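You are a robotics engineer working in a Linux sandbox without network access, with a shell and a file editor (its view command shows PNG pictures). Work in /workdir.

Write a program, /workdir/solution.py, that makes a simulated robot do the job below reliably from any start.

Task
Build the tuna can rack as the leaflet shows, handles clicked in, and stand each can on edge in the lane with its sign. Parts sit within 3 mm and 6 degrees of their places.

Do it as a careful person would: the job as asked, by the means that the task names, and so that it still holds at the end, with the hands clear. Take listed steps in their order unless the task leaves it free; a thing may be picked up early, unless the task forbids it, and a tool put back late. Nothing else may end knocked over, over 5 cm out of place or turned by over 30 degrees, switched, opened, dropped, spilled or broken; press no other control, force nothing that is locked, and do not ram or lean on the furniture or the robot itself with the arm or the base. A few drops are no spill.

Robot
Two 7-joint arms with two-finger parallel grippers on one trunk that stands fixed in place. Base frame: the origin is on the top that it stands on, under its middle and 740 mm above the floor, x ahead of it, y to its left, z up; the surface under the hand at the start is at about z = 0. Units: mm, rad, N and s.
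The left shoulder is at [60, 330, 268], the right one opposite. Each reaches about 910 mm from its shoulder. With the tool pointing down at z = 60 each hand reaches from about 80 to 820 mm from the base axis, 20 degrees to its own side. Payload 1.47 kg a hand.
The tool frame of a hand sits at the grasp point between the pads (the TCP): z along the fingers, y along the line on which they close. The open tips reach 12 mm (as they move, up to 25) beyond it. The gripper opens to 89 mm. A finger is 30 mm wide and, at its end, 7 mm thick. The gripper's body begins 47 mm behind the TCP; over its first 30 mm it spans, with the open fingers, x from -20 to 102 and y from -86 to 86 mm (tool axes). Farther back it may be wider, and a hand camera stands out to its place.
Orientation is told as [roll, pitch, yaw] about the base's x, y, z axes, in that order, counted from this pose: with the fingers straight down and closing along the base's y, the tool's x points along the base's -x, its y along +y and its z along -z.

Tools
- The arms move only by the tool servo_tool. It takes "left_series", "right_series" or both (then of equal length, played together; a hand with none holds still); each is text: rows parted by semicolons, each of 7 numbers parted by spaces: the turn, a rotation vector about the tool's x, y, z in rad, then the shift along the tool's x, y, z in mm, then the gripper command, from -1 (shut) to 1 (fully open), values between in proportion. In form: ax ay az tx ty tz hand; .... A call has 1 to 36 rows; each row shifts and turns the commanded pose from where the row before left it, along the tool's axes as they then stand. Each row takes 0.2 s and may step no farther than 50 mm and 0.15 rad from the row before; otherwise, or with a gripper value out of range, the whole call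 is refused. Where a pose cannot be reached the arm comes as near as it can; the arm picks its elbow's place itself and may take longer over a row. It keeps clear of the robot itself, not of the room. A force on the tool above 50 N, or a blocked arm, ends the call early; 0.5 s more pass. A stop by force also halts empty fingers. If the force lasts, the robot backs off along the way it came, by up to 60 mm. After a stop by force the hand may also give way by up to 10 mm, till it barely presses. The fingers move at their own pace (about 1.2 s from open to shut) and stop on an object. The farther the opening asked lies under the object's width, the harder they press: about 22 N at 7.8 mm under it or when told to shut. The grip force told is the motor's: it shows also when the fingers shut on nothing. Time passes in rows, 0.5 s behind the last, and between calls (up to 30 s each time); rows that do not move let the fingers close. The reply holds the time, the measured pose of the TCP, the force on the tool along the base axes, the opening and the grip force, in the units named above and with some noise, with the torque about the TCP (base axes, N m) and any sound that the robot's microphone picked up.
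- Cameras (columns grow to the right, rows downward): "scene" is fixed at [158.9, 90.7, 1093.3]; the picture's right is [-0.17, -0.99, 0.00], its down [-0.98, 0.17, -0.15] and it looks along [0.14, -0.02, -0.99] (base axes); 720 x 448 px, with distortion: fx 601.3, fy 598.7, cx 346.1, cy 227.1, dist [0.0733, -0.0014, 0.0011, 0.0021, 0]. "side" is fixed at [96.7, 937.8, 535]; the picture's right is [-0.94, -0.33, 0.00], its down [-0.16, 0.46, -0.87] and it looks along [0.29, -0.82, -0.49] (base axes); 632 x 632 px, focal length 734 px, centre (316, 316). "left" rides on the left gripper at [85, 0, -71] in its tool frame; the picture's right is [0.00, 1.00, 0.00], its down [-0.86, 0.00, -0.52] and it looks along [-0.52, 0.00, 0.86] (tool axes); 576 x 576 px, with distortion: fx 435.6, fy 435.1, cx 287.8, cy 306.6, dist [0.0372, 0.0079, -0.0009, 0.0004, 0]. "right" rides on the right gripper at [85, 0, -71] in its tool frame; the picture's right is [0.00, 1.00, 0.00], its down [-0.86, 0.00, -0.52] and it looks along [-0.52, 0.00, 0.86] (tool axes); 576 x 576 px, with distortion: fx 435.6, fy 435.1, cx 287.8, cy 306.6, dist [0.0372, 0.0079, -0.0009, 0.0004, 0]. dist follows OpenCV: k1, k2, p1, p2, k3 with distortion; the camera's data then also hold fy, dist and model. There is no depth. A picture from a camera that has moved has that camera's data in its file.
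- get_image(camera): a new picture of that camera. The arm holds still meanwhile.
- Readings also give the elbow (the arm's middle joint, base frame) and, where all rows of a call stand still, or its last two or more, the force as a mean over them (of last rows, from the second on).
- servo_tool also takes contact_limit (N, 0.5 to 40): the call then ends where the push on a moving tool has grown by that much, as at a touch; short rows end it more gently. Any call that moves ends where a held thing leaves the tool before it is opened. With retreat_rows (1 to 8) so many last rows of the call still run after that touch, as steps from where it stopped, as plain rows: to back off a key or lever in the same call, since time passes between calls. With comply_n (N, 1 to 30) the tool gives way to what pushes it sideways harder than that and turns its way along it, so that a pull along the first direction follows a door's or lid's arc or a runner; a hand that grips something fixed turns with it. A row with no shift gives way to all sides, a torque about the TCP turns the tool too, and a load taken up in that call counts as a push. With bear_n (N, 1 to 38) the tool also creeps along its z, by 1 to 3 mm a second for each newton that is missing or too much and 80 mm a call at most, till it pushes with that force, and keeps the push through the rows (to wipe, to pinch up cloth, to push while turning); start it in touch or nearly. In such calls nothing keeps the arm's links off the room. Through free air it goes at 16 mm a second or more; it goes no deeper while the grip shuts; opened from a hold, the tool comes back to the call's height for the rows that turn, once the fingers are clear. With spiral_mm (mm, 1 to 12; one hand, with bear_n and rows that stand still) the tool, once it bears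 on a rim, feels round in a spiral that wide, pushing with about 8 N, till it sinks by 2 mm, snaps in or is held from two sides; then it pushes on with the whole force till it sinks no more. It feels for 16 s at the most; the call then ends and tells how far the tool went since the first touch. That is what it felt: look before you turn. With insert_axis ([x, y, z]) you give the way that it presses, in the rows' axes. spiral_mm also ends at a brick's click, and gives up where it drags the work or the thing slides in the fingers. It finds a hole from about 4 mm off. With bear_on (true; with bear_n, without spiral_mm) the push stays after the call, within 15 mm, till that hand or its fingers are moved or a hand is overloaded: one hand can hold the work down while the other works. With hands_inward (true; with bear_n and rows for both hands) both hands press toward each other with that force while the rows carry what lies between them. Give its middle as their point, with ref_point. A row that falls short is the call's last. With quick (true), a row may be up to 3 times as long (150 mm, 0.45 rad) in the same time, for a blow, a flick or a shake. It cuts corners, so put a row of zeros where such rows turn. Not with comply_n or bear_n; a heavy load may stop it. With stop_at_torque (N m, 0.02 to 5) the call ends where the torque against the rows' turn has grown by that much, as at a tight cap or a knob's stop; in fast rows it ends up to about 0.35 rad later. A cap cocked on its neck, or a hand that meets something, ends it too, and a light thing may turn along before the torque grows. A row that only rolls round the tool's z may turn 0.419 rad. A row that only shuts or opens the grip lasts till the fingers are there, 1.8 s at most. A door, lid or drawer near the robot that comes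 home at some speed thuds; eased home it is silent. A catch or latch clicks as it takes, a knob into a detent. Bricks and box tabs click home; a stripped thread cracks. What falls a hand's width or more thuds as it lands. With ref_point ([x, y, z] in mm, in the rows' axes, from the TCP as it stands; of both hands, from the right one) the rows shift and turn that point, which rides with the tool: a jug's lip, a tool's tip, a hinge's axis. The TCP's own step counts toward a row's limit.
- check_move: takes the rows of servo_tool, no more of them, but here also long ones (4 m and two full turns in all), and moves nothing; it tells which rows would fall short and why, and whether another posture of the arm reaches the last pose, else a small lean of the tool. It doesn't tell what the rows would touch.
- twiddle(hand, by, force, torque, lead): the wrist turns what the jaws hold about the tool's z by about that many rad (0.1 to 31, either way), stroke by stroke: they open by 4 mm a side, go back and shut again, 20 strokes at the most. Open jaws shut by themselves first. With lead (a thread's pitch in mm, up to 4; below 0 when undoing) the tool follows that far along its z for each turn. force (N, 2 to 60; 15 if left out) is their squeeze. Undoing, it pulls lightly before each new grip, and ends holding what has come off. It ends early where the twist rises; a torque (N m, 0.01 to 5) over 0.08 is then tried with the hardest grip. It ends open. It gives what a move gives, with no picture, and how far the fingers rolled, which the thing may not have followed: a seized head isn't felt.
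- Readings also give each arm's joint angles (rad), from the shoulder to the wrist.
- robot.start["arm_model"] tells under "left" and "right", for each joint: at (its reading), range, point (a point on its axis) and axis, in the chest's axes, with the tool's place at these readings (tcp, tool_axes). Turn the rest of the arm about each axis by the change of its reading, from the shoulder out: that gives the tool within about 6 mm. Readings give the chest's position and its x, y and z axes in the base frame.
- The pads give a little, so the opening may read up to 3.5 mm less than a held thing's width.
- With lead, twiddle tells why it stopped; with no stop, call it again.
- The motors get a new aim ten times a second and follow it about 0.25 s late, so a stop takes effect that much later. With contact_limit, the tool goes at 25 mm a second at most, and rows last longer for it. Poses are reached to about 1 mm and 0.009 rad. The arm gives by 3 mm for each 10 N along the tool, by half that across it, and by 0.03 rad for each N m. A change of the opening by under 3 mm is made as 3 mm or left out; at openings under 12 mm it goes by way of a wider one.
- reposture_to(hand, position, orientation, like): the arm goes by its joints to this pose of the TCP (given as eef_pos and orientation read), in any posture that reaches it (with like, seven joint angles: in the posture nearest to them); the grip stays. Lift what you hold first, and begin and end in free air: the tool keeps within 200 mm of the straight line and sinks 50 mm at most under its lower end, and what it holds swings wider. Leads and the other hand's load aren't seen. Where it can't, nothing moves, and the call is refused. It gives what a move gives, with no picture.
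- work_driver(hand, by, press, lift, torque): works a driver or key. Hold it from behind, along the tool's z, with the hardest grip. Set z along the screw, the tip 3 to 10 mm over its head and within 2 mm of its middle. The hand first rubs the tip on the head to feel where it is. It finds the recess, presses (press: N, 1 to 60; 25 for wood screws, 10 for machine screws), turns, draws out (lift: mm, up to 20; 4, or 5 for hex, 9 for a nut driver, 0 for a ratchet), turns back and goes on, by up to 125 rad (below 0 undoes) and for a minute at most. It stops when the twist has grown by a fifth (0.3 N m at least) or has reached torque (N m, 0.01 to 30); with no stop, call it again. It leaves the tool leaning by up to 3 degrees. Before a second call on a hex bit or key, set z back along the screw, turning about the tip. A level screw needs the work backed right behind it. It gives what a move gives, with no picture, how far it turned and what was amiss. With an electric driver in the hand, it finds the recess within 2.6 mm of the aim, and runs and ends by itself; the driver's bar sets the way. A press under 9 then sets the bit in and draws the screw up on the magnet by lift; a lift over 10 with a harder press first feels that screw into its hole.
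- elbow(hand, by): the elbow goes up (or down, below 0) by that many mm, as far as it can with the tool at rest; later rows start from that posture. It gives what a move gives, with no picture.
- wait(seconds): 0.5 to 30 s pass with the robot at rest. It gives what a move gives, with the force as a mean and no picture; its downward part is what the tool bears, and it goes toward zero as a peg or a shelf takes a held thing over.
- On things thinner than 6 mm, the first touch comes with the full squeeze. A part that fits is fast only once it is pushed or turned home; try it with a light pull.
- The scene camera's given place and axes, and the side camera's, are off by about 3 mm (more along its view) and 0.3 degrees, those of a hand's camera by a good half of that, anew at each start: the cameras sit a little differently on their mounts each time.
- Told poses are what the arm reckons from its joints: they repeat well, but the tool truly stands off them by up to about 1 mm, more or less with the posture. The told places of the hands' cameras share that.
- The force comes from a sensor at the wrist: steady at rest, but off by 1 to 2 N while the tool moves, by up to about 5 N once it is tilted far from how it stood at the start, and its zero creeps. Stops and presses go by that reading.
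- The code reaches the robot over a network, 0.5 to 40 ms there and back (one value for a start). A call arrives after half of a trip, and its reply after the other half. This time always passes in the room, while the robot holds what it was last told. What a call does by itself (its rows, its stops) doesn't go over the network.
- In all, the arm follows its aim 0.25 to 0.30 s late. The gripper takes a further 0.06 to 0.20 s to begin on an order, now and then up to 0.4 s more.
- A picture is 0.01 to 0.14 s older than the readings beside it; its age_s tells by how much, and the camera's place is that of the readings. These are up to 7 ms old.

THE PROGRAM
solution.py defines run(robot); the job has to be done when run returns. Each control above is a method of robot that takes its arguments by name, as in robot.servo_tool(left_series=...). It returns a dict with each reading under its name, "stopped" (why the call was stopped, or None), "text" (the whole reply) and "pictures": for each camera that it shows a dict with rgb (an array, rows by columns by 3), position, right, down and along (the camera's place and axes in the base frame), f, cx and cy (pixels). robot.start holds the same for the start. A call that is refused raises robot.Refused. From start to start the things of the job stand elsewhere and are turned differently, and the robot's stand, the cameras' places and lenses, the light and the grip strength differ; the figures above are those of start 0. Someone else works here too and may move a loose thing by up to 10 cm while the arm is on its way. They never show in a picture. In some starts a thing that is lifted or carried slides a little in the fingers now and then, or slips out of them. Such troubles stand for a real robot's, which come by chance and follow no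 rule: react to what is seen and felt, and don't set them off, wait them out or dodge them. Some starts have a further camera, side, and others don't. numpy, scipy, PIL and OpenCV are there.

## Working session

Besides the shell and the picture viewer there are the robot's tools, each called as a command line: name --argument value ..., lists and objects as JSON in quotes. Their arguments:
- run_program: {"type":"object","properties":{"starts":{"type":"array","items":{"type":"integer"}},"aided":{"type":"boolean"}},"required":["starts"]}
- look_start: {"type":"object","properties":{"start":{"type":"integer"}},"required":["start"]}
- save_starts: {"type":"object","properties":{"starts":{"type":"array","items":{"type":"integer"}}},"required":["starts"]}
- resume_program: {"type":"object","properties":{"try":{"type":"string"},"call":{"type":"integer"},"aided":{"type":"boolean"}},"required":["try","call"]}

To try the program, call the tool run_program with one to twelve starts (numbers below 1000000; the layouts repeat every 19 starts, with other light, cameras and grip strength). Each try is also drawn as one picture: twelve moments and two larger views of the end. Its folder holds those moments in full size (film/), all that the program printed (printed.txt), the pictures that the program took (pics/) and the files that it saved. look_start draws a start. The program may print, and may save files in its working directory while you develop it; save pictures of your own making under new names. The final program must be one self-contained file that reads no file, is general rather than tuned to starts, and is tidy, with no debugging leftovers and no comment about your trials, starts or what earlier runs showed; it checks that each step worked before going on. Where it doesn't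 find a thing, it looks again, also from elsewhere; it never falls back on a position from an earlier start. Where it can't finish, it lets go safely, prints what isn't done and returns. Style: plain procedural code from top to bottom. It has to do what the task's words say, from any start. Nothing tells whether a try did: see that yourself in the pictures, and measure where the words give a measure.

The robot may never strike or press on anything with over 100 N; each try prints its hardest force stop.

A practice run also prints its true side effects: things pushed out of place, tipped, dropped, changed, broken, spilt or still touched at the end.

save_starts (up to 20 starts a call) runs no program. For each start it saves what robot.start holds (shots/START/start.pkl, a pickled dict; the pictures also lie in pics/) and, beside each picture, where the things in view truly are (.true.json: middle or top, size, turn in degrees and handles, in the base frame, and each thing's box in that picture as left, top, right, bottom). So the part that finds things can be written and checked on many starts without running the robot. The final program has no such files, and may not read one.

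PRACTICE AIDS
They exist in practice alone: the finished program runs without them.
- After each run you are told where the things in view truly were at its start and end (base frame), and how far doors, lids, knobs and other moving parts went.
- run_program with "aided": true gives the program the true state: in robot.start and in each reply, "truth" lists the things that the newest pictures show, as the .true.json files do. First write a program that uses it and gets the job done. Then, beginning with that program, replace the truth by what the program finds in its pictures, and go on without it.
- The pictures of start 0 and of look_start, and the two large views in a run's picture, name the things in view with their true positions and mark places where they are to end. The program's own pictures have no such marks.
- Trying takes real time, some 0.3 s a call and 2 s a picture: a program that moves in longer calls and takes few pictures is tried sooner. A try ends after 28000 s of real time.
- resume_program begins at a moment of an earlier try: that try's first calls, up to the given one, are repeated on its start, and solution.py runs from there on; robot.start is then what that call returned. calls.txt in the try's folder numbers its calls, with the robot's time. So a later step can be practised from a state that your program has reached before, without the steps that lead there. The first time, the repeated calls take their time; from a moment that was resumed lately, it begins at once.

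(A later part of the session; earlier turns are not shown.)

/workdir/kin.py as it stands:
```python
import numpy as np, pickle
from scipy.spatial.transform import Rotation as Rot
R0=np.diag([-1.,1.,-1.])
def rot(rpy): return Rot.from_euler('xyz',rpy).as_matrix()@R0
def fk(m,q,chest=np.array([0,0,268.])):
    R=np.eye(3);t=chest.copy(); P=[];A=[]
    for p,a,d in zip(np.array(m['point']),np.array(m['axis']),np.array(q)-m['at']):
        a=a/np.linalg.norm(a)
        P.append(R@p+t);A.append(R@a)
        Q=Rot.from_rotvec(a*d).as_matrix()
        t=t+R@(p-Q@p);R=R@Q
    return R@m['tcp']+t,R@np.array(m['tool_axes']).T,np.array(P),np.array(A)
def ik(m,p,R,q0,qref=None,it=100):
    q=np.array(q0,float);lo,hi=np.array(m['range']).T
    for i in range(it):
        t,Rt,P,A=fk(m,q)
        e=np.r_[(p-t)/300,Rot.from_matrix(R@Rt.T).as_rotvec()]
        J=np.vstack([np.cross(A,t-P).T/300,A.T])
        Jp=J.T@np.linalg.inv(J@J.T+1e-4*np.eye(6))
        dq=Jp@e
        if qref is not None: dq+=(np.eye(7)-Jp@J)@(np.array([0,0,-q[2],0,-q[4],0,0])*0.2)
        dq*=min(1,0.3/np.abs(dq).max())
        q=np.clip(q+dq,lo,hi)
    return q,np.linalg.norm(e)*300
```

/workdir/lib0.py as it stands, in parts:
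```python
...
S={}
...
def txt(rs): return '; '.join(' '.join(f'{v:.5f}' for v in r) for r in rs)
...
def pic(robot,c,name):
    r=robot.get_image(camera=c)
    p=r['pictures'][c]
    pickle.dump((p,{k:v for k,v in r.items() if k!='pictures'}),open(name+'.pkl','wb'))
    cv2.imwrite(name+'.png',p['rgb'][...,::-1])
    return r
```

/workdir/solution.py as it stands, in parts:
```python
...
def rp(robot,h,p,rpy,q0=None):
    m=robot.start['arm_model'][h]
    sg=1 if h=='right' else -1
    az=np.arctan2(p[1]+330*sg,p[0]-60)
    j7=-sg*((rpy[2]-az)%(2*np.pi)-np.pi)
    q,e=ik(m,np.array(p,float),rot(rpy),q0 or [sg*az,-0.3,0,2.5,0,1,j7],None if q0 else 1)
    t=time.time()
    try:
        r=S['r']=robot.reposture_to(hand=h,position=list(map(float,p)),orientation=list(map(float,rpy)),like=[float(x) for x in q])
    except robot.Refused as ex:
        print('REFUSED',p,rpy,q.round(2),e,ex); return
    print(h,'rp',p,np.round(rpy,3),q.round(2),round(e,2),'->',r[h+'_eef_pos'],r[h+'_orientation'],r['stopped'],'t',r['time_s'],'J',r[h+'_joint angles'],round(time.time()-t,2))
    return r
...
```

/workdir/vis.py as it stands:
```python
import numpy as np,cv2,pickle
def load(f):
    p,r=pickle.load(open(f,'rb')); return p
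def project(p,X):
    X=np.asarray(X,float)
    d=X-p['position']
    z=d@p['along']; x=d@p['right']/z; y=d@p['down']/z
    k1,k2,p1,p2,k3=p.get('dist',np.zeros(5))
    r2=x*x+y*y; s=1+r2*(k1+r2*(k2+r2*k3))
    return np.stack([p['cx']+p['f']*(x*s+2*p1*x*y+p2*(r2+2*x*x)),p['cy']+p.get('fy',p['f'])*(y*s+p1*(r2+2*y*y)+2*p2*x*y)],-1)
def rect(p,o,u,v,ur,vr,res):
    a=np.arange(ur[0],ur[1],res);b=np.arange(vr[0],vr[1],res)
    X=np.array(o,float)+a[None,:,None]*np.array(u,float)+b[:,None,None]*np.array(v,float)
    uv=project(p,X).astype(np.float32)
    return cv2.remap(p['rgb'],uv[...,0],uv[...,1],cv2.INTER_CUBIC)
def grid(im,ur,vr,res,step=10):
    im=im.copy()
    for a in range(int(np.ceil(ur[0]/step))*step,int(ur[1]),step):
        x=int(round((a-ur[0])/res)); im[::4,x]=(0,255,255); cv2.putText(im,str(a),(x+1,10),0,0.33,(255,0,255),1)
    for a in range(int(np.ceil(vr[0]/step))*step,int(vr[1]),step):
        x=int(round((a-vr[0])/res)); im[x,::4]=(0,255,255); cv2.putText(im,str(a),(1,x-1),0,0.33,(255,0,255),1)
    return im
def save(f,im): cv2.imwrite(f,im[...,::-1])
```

View /workdir/tmp/a.png

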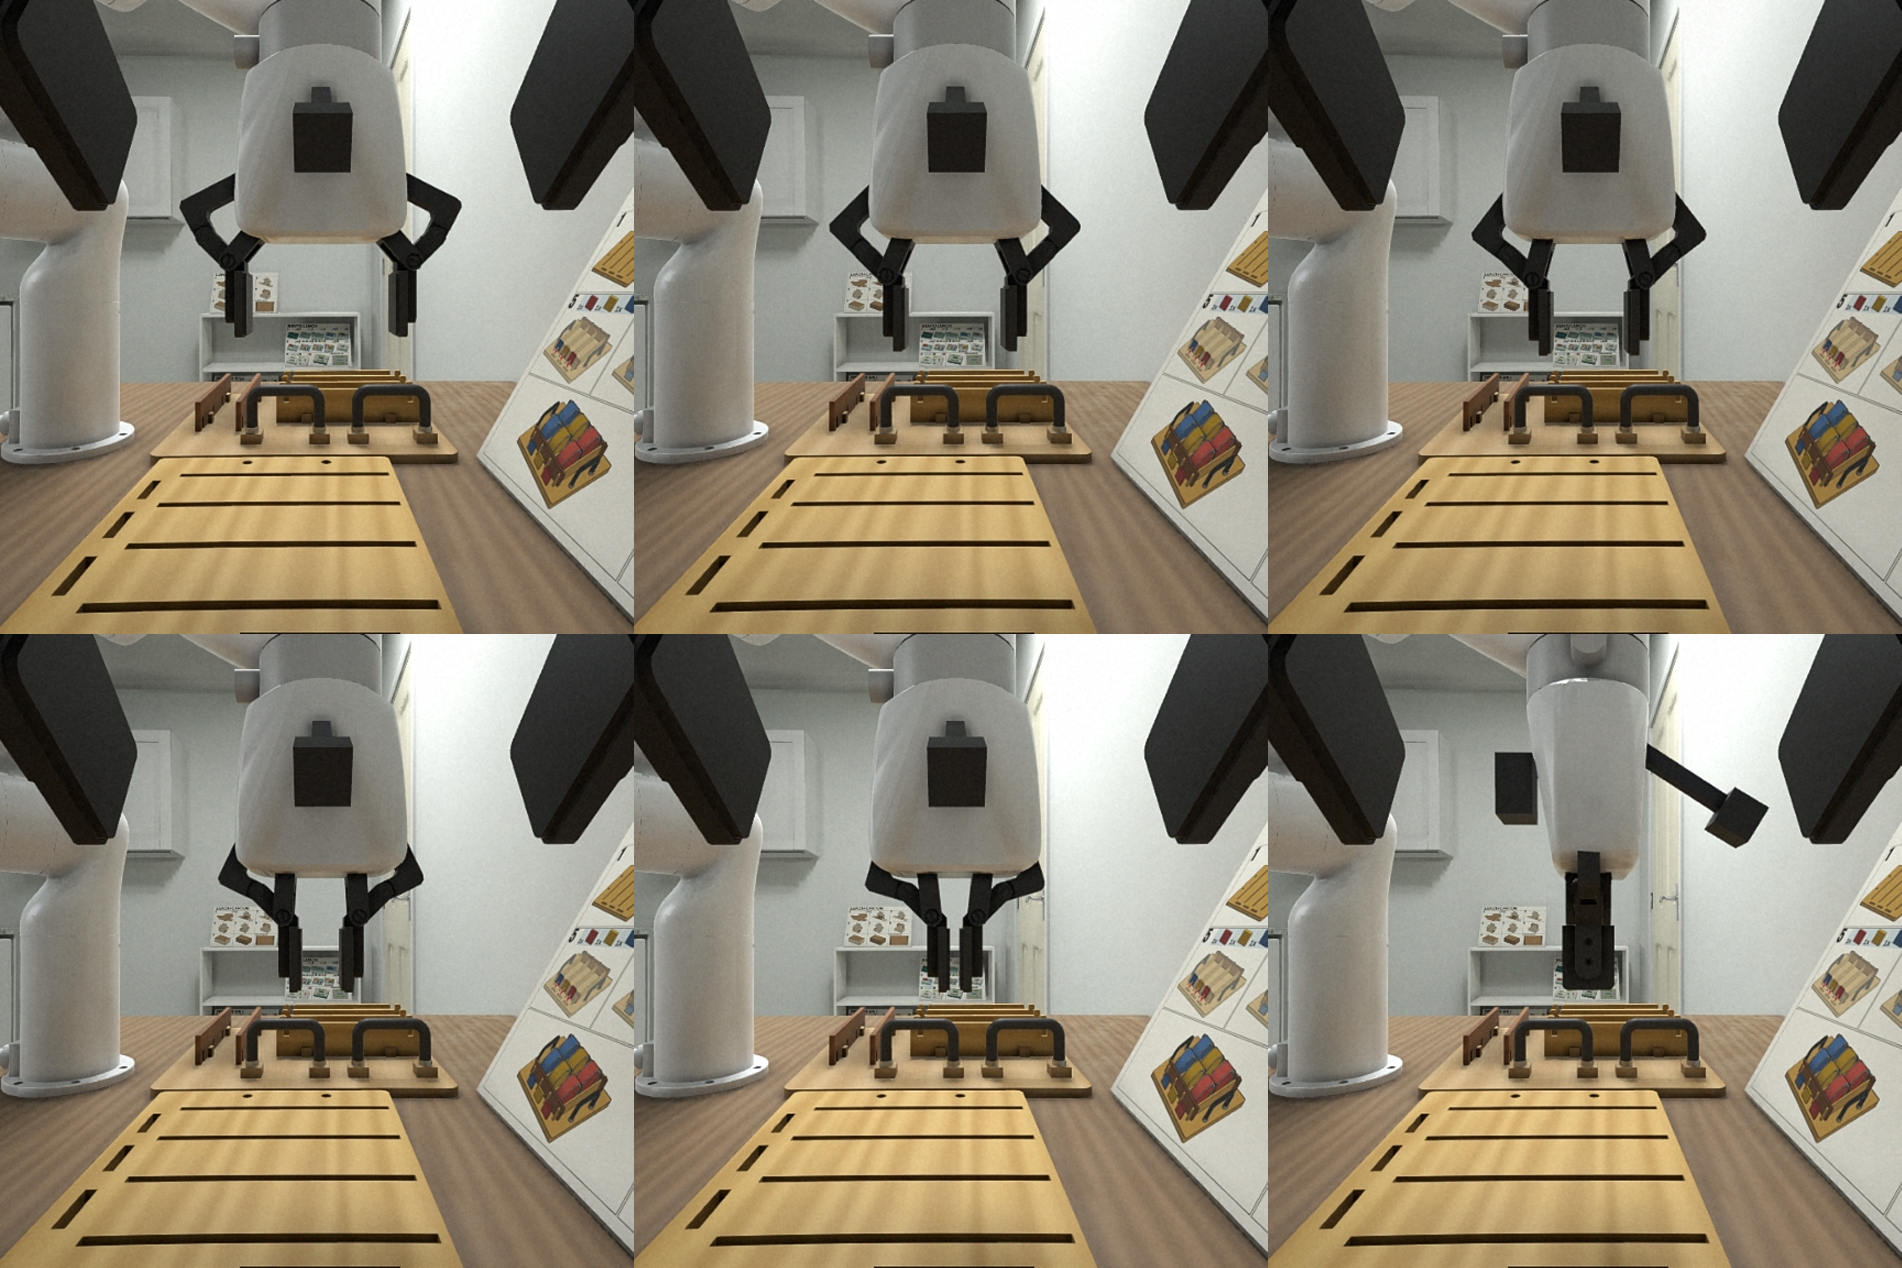

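View /workdir/tmp/b.png

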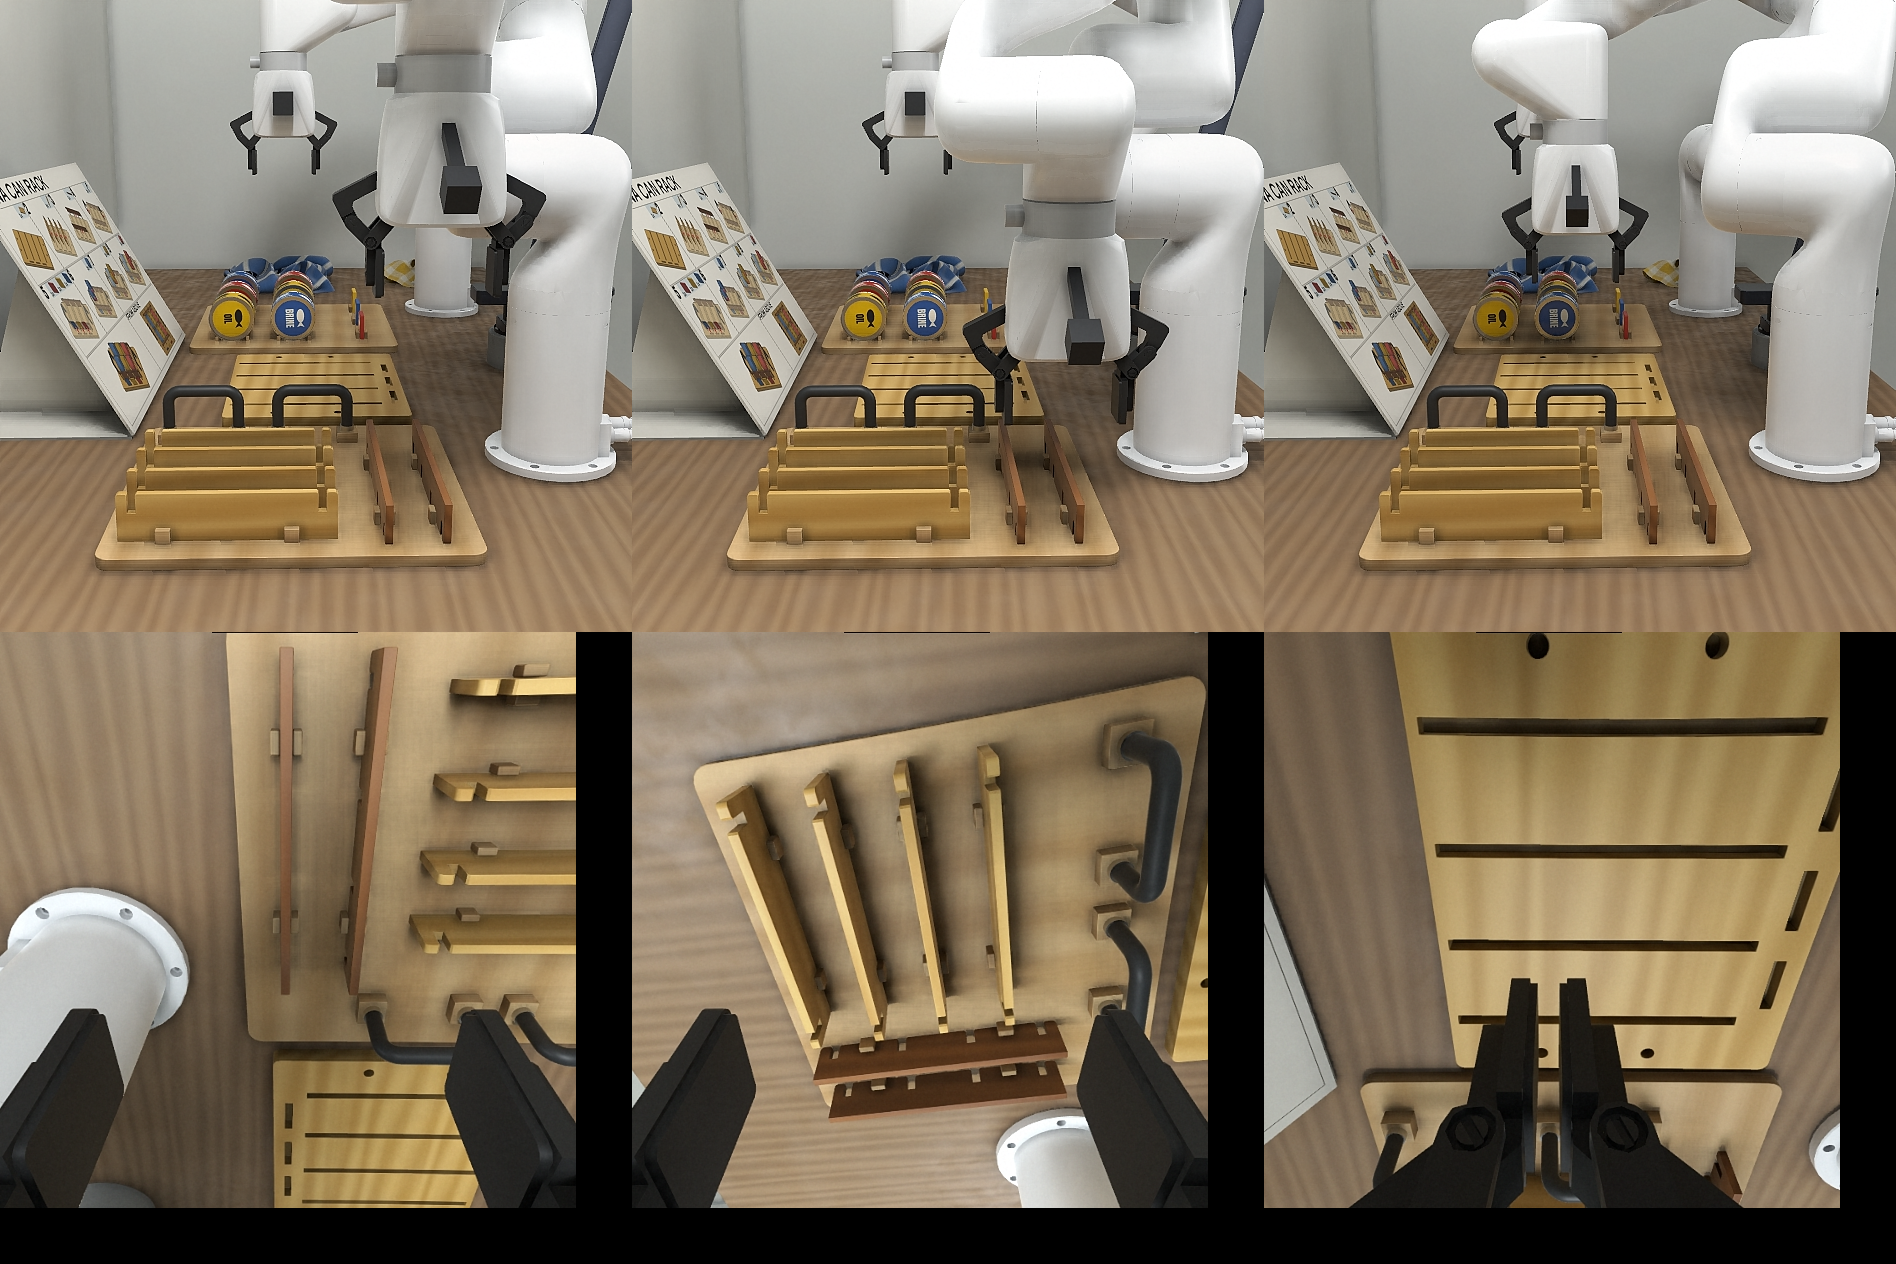

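```bash
cd /workdir; python3 - <<'E'
from vis import *
out=[]
def add(f,o,u,v,ur,vr,res=0.15):
    im=grid(rect(load(f),o,u,v,ur,vr,res),ur,vr,res); out.append(im)
add('runs/003_start1/tray3.pkl',[365,372,0],[1,0,0],[0,0,-1],(-100,100),(-60,0))
add('runs/004_start1/flip.pkl',[365,513,0],[1,0,0],[0,0,-1],(-100,100),(-60,0))
add('runs/004_start1/trayA.pkl',[243,430,0],[0,1,0],[0,0,-1],(-100,100),(-60,0))
add('runs/003_start1/tray3.pkl',[365,305,0],[1,0,0],[0,0,-1],(-100,100),(-80,0))
save('tmp/a.png',np.vstack(out))
out=[]
add('runs/004_start1/f46.pkl',[330.6,100.2,149.9],[1,0,0],[0,0,-1],(-90,90),(-90,40),0.2)
add('runs/004_start1/f6.pkl',[330.6,100.2,149.9],[1,0,0],[0,0,-1],(-90,90),(-90,40),0.2)
a=np.hstack(out);out=[]
add('runs/004_start1/f89.pkl',[330.6,100.2,149.9],[1,0,0],[0,0,-1],(-90,90),(-90,40),0.2)
add('runs/004_start1/fside.pkl',[330.6,100.2,149.9],[1,0,0],[0,0,-1],(-70,110),(-90,40),0.2)
save('tmp/b.png',np.clip(np.vstack([a,np.hstack(out)])/255.,0,1)**0.6*255)
E
```

```text
[ WARN:0@0.581] global loadsave.cpp:1063 imwrite_ Unsupported depth image for selected encoder is fallbacked to CV_8U.
```

View /workdir/tmp/a.png

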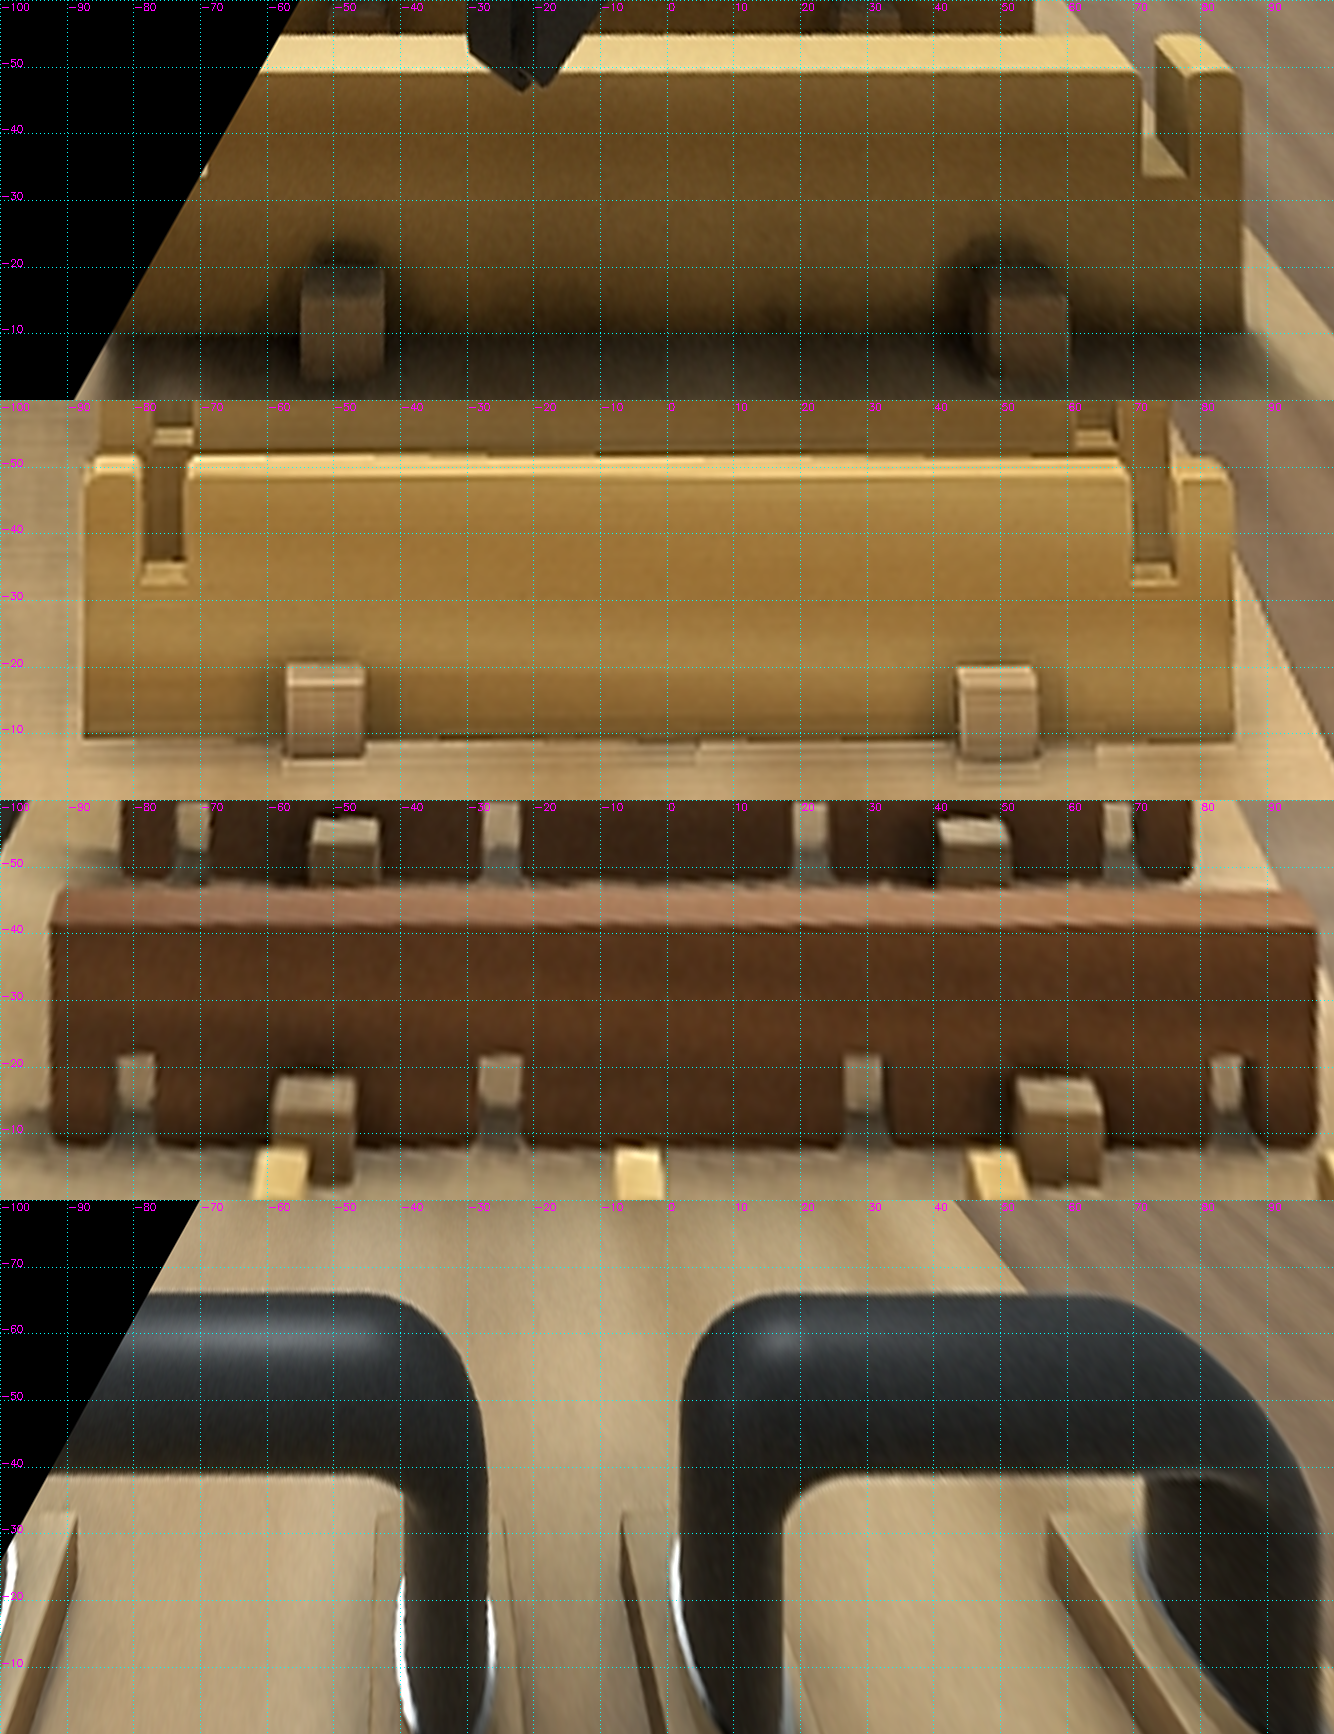

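View /workdir/tmp/b.png

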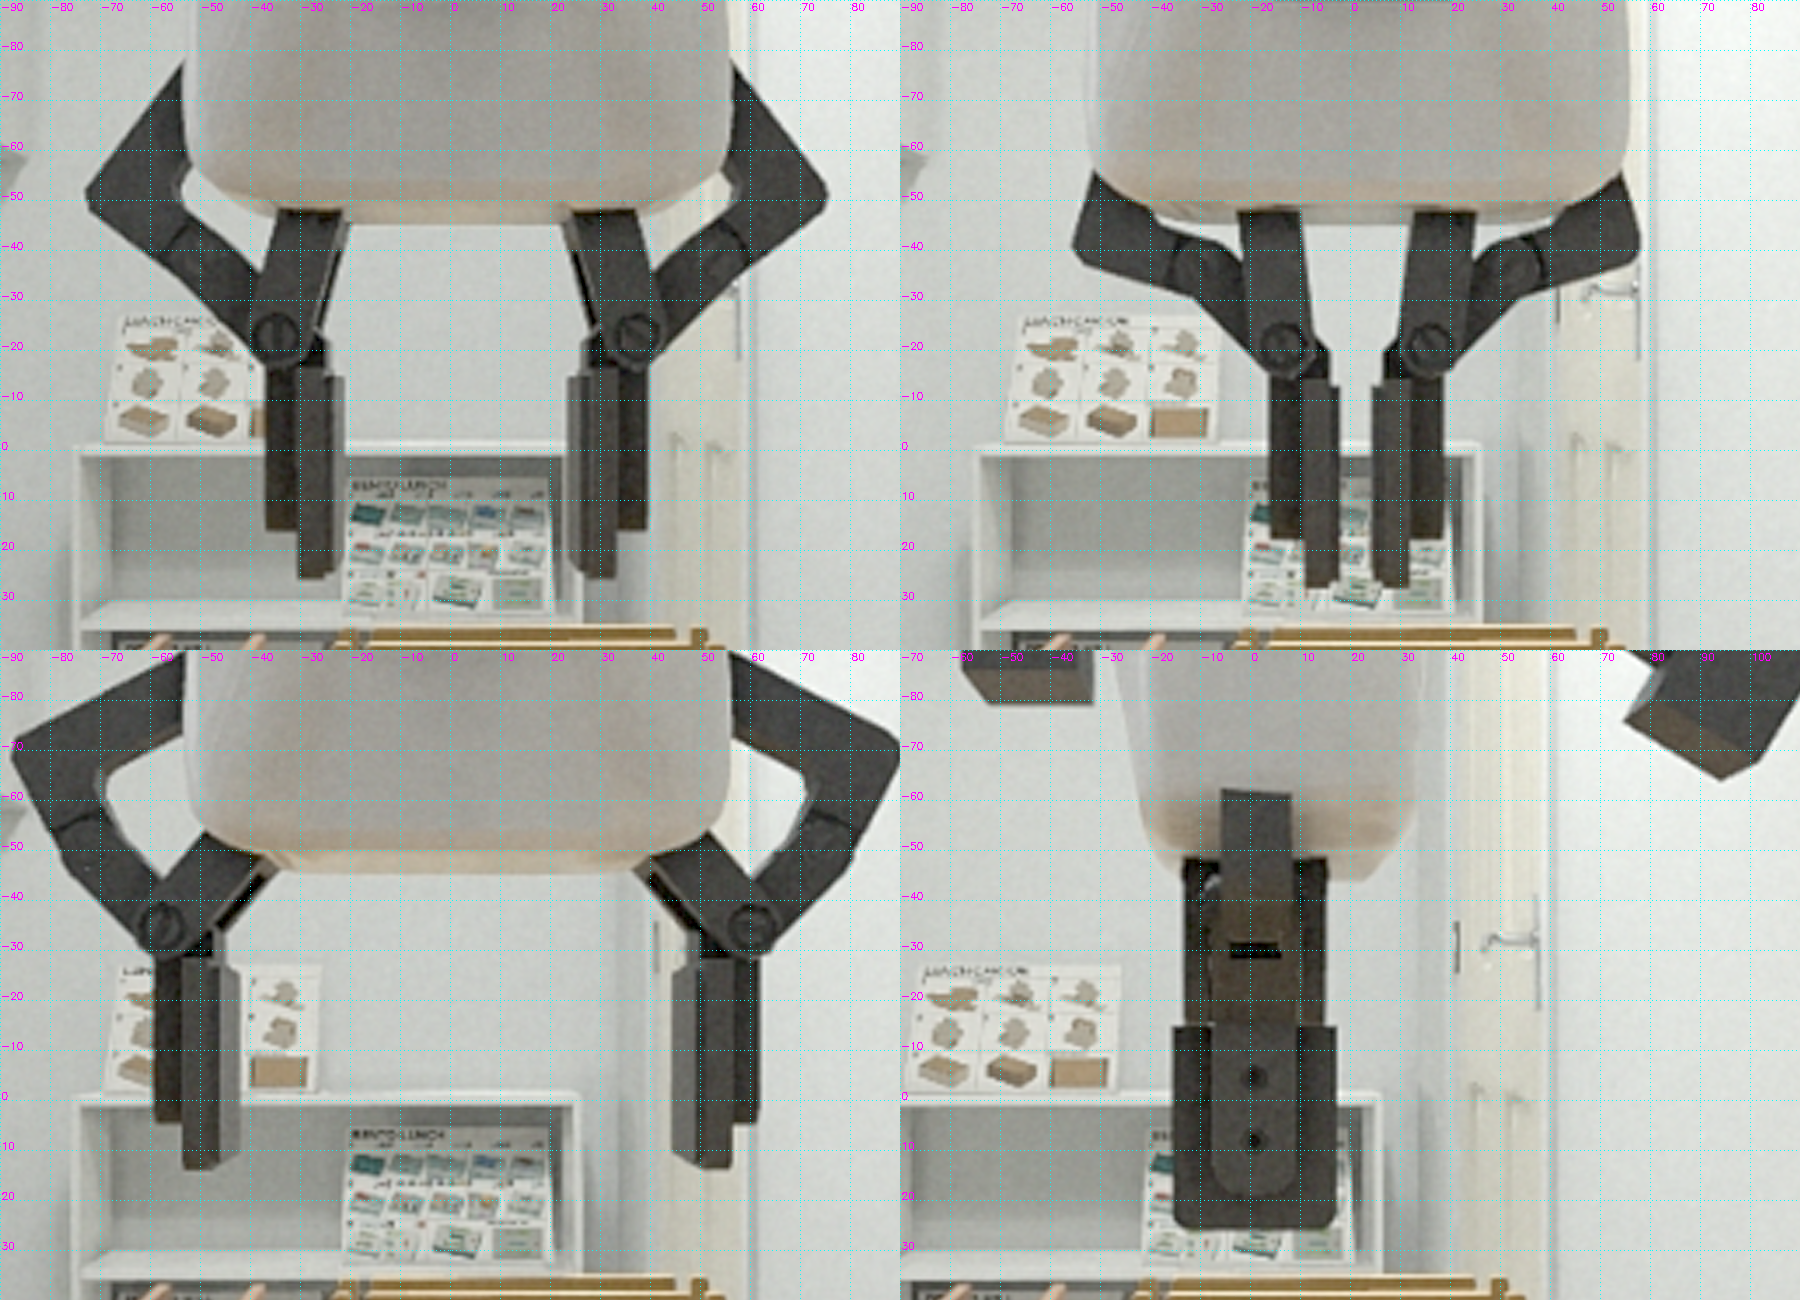

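```bash
cd /workdir; cat > fitlib.py <<'E'
import numpy as np, cv2
from scipy.spatial.transform import Rotation as Rot
def frame(p=(0,0,0),yaw=0.,R=None):
    T=np.eye(4); T[:3,3]=p
    T[:3,:3]=Rot.from_rotvec([0,0,yaw]).as_matrix() if R is None else R
    return T
def nudge(v): return frame(v[:3],R=Rot.from_rotvec(v[3:]).as_matrix())
def diff(T): return np.r_[T[:3,3],Rot.from_matrix(T[:3,:3]).as_rotvec()]
def app(T,P): return np.asarray(P,float)@T[:3,:3].T+T[:3,3]
inv=np.linalg.inv
def camframe(p):
    R=np.array([p['right'],p['down'],p['along']],float).T
    return frame(p['position'],R=Rot.from_matrix(R).as_matrix())
def view(p,X=np.eye(4)):
    v=dict(p); v['T']=camframe(p)@X; v['img']=cv2.GaussianBlur(p['rgb'].astype(np.float32),(0,0),0.7); return v
def project(v,X):
    d=app(inv(v['T']),X); z=np.maximum(d[...,2],1)
    x=d[...,0]/z; y=d[...,1]/z
    k1,k2,p1,p2,k3=v.get('dist',np.zeros(5))
    r2=np.minimum(x*x+y*y,3); s=1+r2*(k1+r2*(k2+r2*k3))
    return np.stack([v['cx']+v['f']*(x*s+2*p1*x*y+p2*(r2+2*x*x)),v['cy']+v.get('fy',v['f'])*(y*s+p1*(r2+2*y*y)+2*p2*x*y)],-1)
def seg(a,b,side,step=3.,trim=1.):
    a,b=np.array(a,float),np.array(b,float); L=np.linalg.norm(b-a); t=(b-a)/L
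    n=max(2,int(L/step)); s=np.linspace(trim,L-trim,n)
    return np.hstack([a+s[:,None]*t,np.tile(t,(n,1)),np.tile(side,(n,1))])
def rectedges(cx,cy,w,h,z,sg,step=3.,trim=1.5):
    x0,x1,y0,y1=cx-w/2,cx+w/2,cy-h/2,cy+h/2
    st=lambda L: step if L>12 else 0.8
    return np.vstack([seg((x0,y0,z),(x1,y0,z),(0,-sg,0),st(w),trim),seg((x0,y1,z),(x1,y1,z),(0,sg,0),st(w),trim),seg((x0,y0,z),(x0,y1,z),(-sg,0,0),st(h),trim),seg((x1,y0,z),(x1,y1,z),(sg,0,0),st(h),trim)])
def circ(cx,cy,r,z,n=20):
    a=np.arange(n)*2*np.pi/n;c,s=np.cos(a),np.sin(a);o=0*a
    return np.c_[cx+r*c,cy+r*s,z+o,-s,c,o,c,s,o]
def base_edges(w=6.8,pitch=55,L=172.8,yc=12,hx=111,hy=35,hr=4.4,sy=-90,sl=34.8,outer=True):
    E=[rectedges(x*pitch,yc,w,L,0,1) for x in(-1.5,-.5,.5,1.5)]+[rectedges(x*pitch,sy,sl,w,0,1,2) for x in(-1,0,1)]+[circ(a*hx,yc+b*hy,hr,0) for a in(-1,1) for b in(-1,1)]
    if outer: E.append(rectedges(0,0,250,208,0,-1,4,8))
    return np.vstack(E)
def sample(img,uv):
    uv=uv.astype(np.float32); sh=uv.shape[:-1]
    uv=uv.reshape(sh[0],-1,2)
    return cv2.remap(img,uv[...,0],uv[...,1],cv2.INTER_LINEAR,borderMode=cv2.BORDER_REPLICATE).reshape(sh+img.shape[2:])
def measure(v,T,E,reach):
    uv=project(v,app(T,E[:,:3])); t=project(v,app(T,E[:,:3]+.1*E[:,3:6]))-uv; t/=np.linalg.norm(t,axis=1)[:,None]+1e-9
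    n=np.c_[-t[:,1],t[:,0]]; b=project(v,app(T,E[:,:3]+.1*E[:,6:9]))-uv; n*=np.sign((n*b).sum(1))[:,None]
    H,W=v['img'].shape[:2]
    ok=(uv>3+reach).all(1)&(uv[:,0]<W-4-reach)&(uv[:,1]<H-4-reach)
    s=np.arange(-reach-1,reach+1.01,.5)
    pr=sample(v['img'],uv[:,None,None]+s[None,:,None,None]*n[:,None,None]+np.array([-1.,0,1])[None,None,:,None]*t[:,None,None]).mean(2)
    l=pr[...,:2].mean(-1)
    g=l[:,2:]-l[:,:-2]; s=s[1:-1]
    k=np.clip(np.argmax(g*np.exp(-.5*(s/reach)**2),1),1,len(s)-2); i=np.arange(len(k))
    a,b,c=g[i,k-1],g[i,k],g[i,k+1]
    ok&=(b>=a)&(b>=c)&(b>3)
    d=s[k]+.25*(a-c)/np.minimum(a-2*b+c,-1e-6)
    return uv+np.where(ok,d,0)[:,None]*n,n,ok,b
def fit(v,T0,E,sigma,reaches=(10,6,4,2.5,2.5),use=None):
    x=np.zeros(6); sigma=np.array(sigma,float)
    for reach in reaches:
        q,n,ok,st=measure(v,T0@nudge(x),E,reach)
        if use is not None: ok&=use
        f=lambda x:((project(v,app(T0@nudge(x),E[ok,:3]))-q[ok])*n[ok]).sum(1)
        for it in range(4):
            r=f(x); h=np.array([.01,.01,.01,1e-4,1e-4,1e-4])
            J=np.array([(f(x+np.eye(6)[j]*h[j])-r)/h[j] for j in range(6)]).T
            w=1/(1+(r/(reach*.25))**2)
            x=x-np.linalg.solve((J.T*w)@J+np.diag(1/sigma**2),(J.T*w)@r+x/sigma**2)
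    r=np.full(len(E),np.nan); r[ok]=f(x)
    return T0@nudge(x),r
def draw(v,T,E,r=None,sc=2,im=None):
    if im is None: im=cv2.resize(v['rgb'],None,fx=sc,fy=sc,interpolation=cv2.INTER_CUBIC)
    uv=(project(v,app(T,E[:,:3]))+.5)*sc-.5
    for i,u in enumerate(uv):
        c=(0,255,0) if r is None or abs(r[i])<1 else (255,0,0)
        if np.abs(u).max()<5000: cv2.circle(im,(int(round(u[0])),int(round(u[1]))),1,c,-1)
    return im
E
cat > tmp/t.py <<'E'
import sys; sys.path.insert(0,'/workdir')
from fitlib import *
from vis import load,save
np.set_printoptions(precision=3,suppress=True,linewidth=150)
T0=frame([288,117,14],-np.pi/2)
E=base_edges()
ims=[]
for f in ['003_start1/base1','003_start1/base2','004_start1/own60','004_start1/own6','004_start1/f60']:
    v=view(load('runs/'+f+'.pkl'))
    T,r=fit(v,T0,E,[10,10,3,.01,.01,.1])
    print(f,diff(inv(T0)@T),np.nanmedian(np.abs(r)),np.isfinite(r).sum())
    ims.append(draw(v,T,E,r,1.5))
    if 'base' in f:
        # per-edge residual in mm
        from scipy.optimize import least_squares
        def res(x):
            EE=base_edges(*x[6:])
            return np.nan_to_num(((project(v,app(T@nudge(x[:6]),EE[:,:3]))-q)*n).sum(1)*ok)
        q,n,ok,st=measure(v,T,E,2.5)
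        x0=np.r_[np.zeros(6),6.8,55,172.8,12,111,35,4.4,-90,34.8]
        try: print(least_squares(res,x0,loss='cauchy',f_scale=.3).x)
        except Exception as e: print(e)
save('tmp/a.png',np.vstack([np.hstack(ims[:2]),np.hstack(ims[3:5])]))
E
python3 tmp/t.py
```

```text
003_start1/base1 [ 0.186  0.456 -2.747  0.002  0.    -0.006] 0.08983294443778603 923
[  0.003   0.024  -0.267  -0.      0.     -0.      6.852  55.076 173.347  12.027 111.104  35.025   4.428 -90.133  34.944]
003_start1/base2 [-0.272  1.866 -2.389  0.004 -0.001 -0.004] 0.11862555864793724 558
operands could not be broadcast together with shapes (872,2) (978,2) 
004_start1/own60 [-0.892  2.031 -2.054  0.002 -0.    -0.006] 0.14021604053591094 747
004_start1/own6 [-0.946  2.01  -1.986  0.002 -0.    -0.005] 0.15308486107130367 734
004_start1/f60 [ 4.119  1.96  -0.524  0.002  0.    -0.005] 0.10544014541552801 837
```

View /workdir/tmp/a.png

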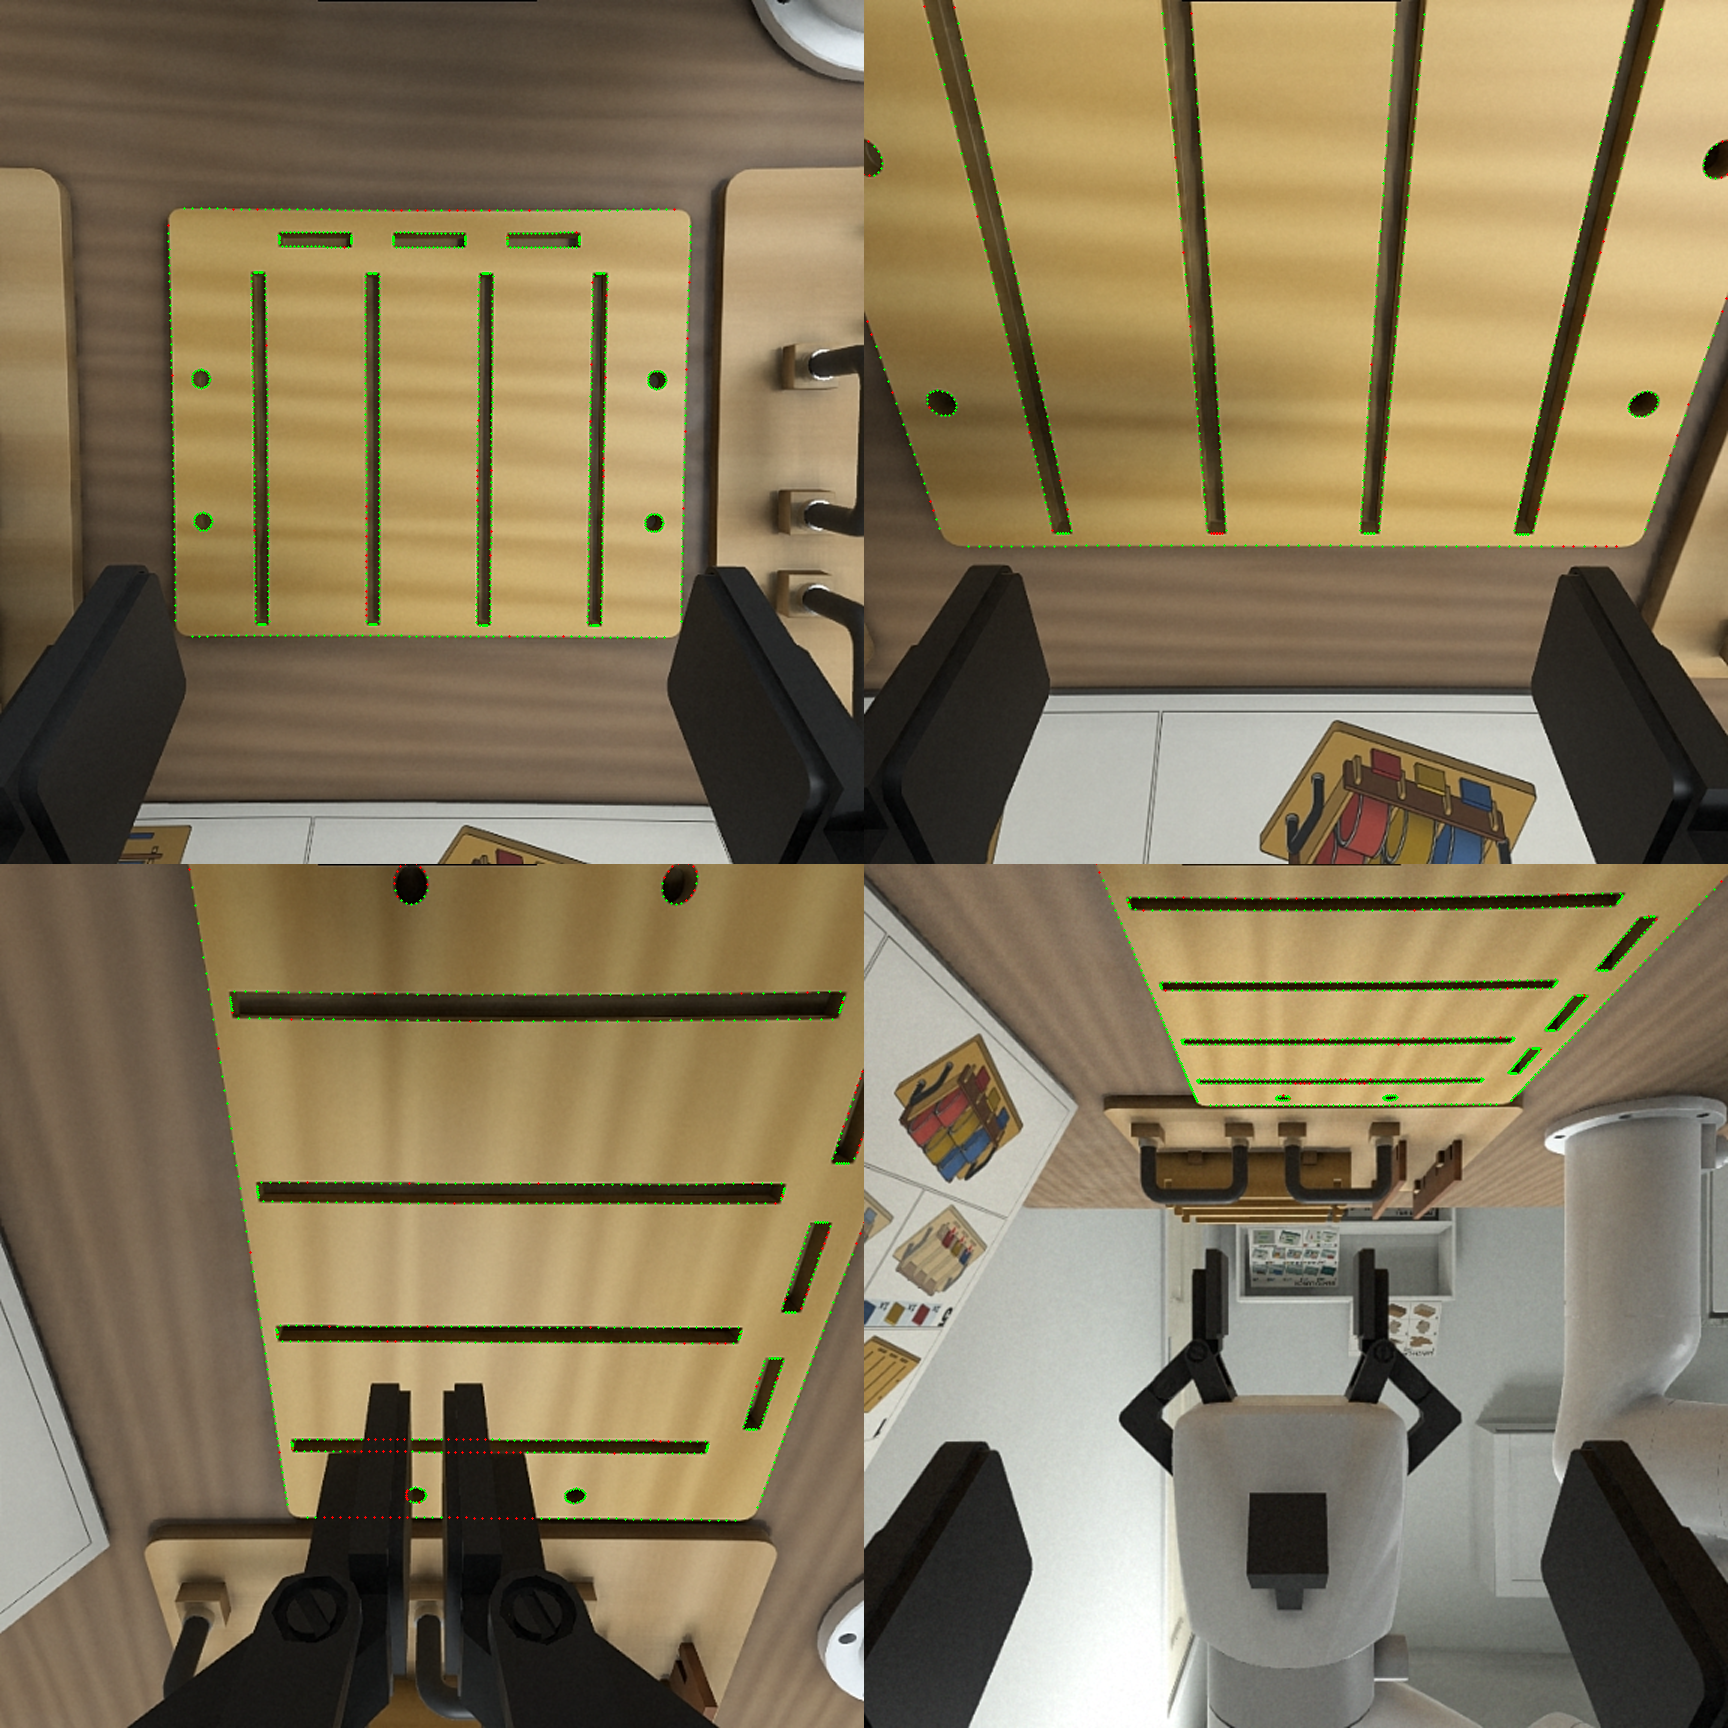

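```bash
cd /workdir; cat > lib1.py <<'E'
def rp(robot,h,p,rpy,q0=None):
    m=ARM[h]
    sg=1 if h=='right' else -1
    az=np.arctan2(p[1]+330*sg,p[0]-60)
    j7=-sg*((rpy[2]-az)%(2*np.pi)-np.pi)
    q,e=ik(m,np.array(p,float),rot(rpy),q0 or [sg*az,-0.3,0,2.5,0,1,j7],None if q0 else 1)
    t=time.time()
    try:
        r=S['r']=robot.reposture_to(hand=h,position=list(map(float,p)),orientation=list(map(float,rpy)),like=[float(x) for x in q])
    except robot.Refused as ex:
        print('REFUSED',p,rpy,q.round(2),e,ex); return
    print(h,'rp',p,np.round(rpy,3),'->',r[h+'_eef_pos'],r[h+'_orientation'],r['stopped'],'t',r['time_s'],'J',r[h+'_joint angles'],round(time.time()-t,2))
    return r
def raw(robot,h,rs,**k):
    r=S['r']=robot.servo_tool(**{h+'_series':txt(rs)},**k)
    print(h,'raw',np.round(np.sum(rs,0)[:6],3),round(rs[-1][6],2),'->',r[h+'_eef_pos'],r[h+'_orientation'],'F',r[h+'_wrist_force'],r[h+'_ft_torque'],'w',r[h+'_gripper_width'],r[h+'_finger_force'],r['stopped'],'t',r['time_s'],np.degrees(r[h+'_joint angles']).round(1),[ (a,b) for a,b in r.items() if a not in KN and not a.startswith(('left','right'))])
    return r
KN={'stopped','text','time_s','chest position','chest axes','truth','pictures'}
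np.set_printoptions(suppress=True,linewidth=200)
def G(w): return w/44.5-1
E
python3 - <<'E'
import pickle
d=pickle.load(open('/workdir/shots/1/start.pkl','rb'))
open('/workdir/lib1.py','a').write('ARM='+repr(d['arm_model'])+'\n')
E
cat > ex3.py <<'E'
def run(robot):
    S['r']=robot.start
    pi=np.pi
    rp(robot,'left',[290,117,150],[0,0,pi])
    raw(robot,'left',[[0,0,0,0,0,0,1]]*2)
    pic(robot,'left','b1')
    for i in range(14): raw(robot,'left',[[0,0,0,0,0.2,0,1]])
    for i in range(8): raw(robot,'left',[[0,0,0,0.2,0,0,1]])
    for i in range(10): raw(robot,'left',[[0,0,0.001,0,0,0,1]])
    for i in range(8): raw(robot,'left',[[0,0,0,0,0,1,1]])
    rp(robot,'left',[365,375,110],[0,0,pi])
    raw(robot,'left',[[0,0,0,0,0,0,G(24)]]*2)
    pic(robot,'left','p_over')
    raw(robot,'left',[[0,0,0,0,0,26.5,G(24)]]*2+[[0,0,0,0,0,0,G(24)]]*2)
    pic(robot,'left','p_at')
    raw(robot,'left',[[0,0,0,0,0,0,-1]]*3)
    pic(robot,'left','p_grip')
    raw(robot,'left',[[0,0,0,0,0,-10,-1]]*2+[[0,0,0,0,0,-35,-1]]*2+[[0,0,0,0,0,0,-1]]*2)
    pic(robot,'left','p_up')
    rp(robot,'left',[300,144.5,130],[0,0,pi])
    raw(robot,'left',[[0,0,0,0,0,0,-1]]*2)
    pic(robot,'left','p_h1')
    raw(robot,'left',[[0,0,0,0,0,30,-1]]*2+[[0,0,0,0,0,0,-1]]*2)
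    pic(robot,'left','p_h2')
    rp(robot,'right',[300,-40,150],[0,-0.7,pi/2])
    raw(robot,'right',[[0,0,0,0,0,0,1]]*2)
    pic(robot,'right','p_side')
E
(cat lib0.py; sed -n '5,$p' kin.py; cat lib1.py ex3.py) > solution.py
```

```text
(no output)
```

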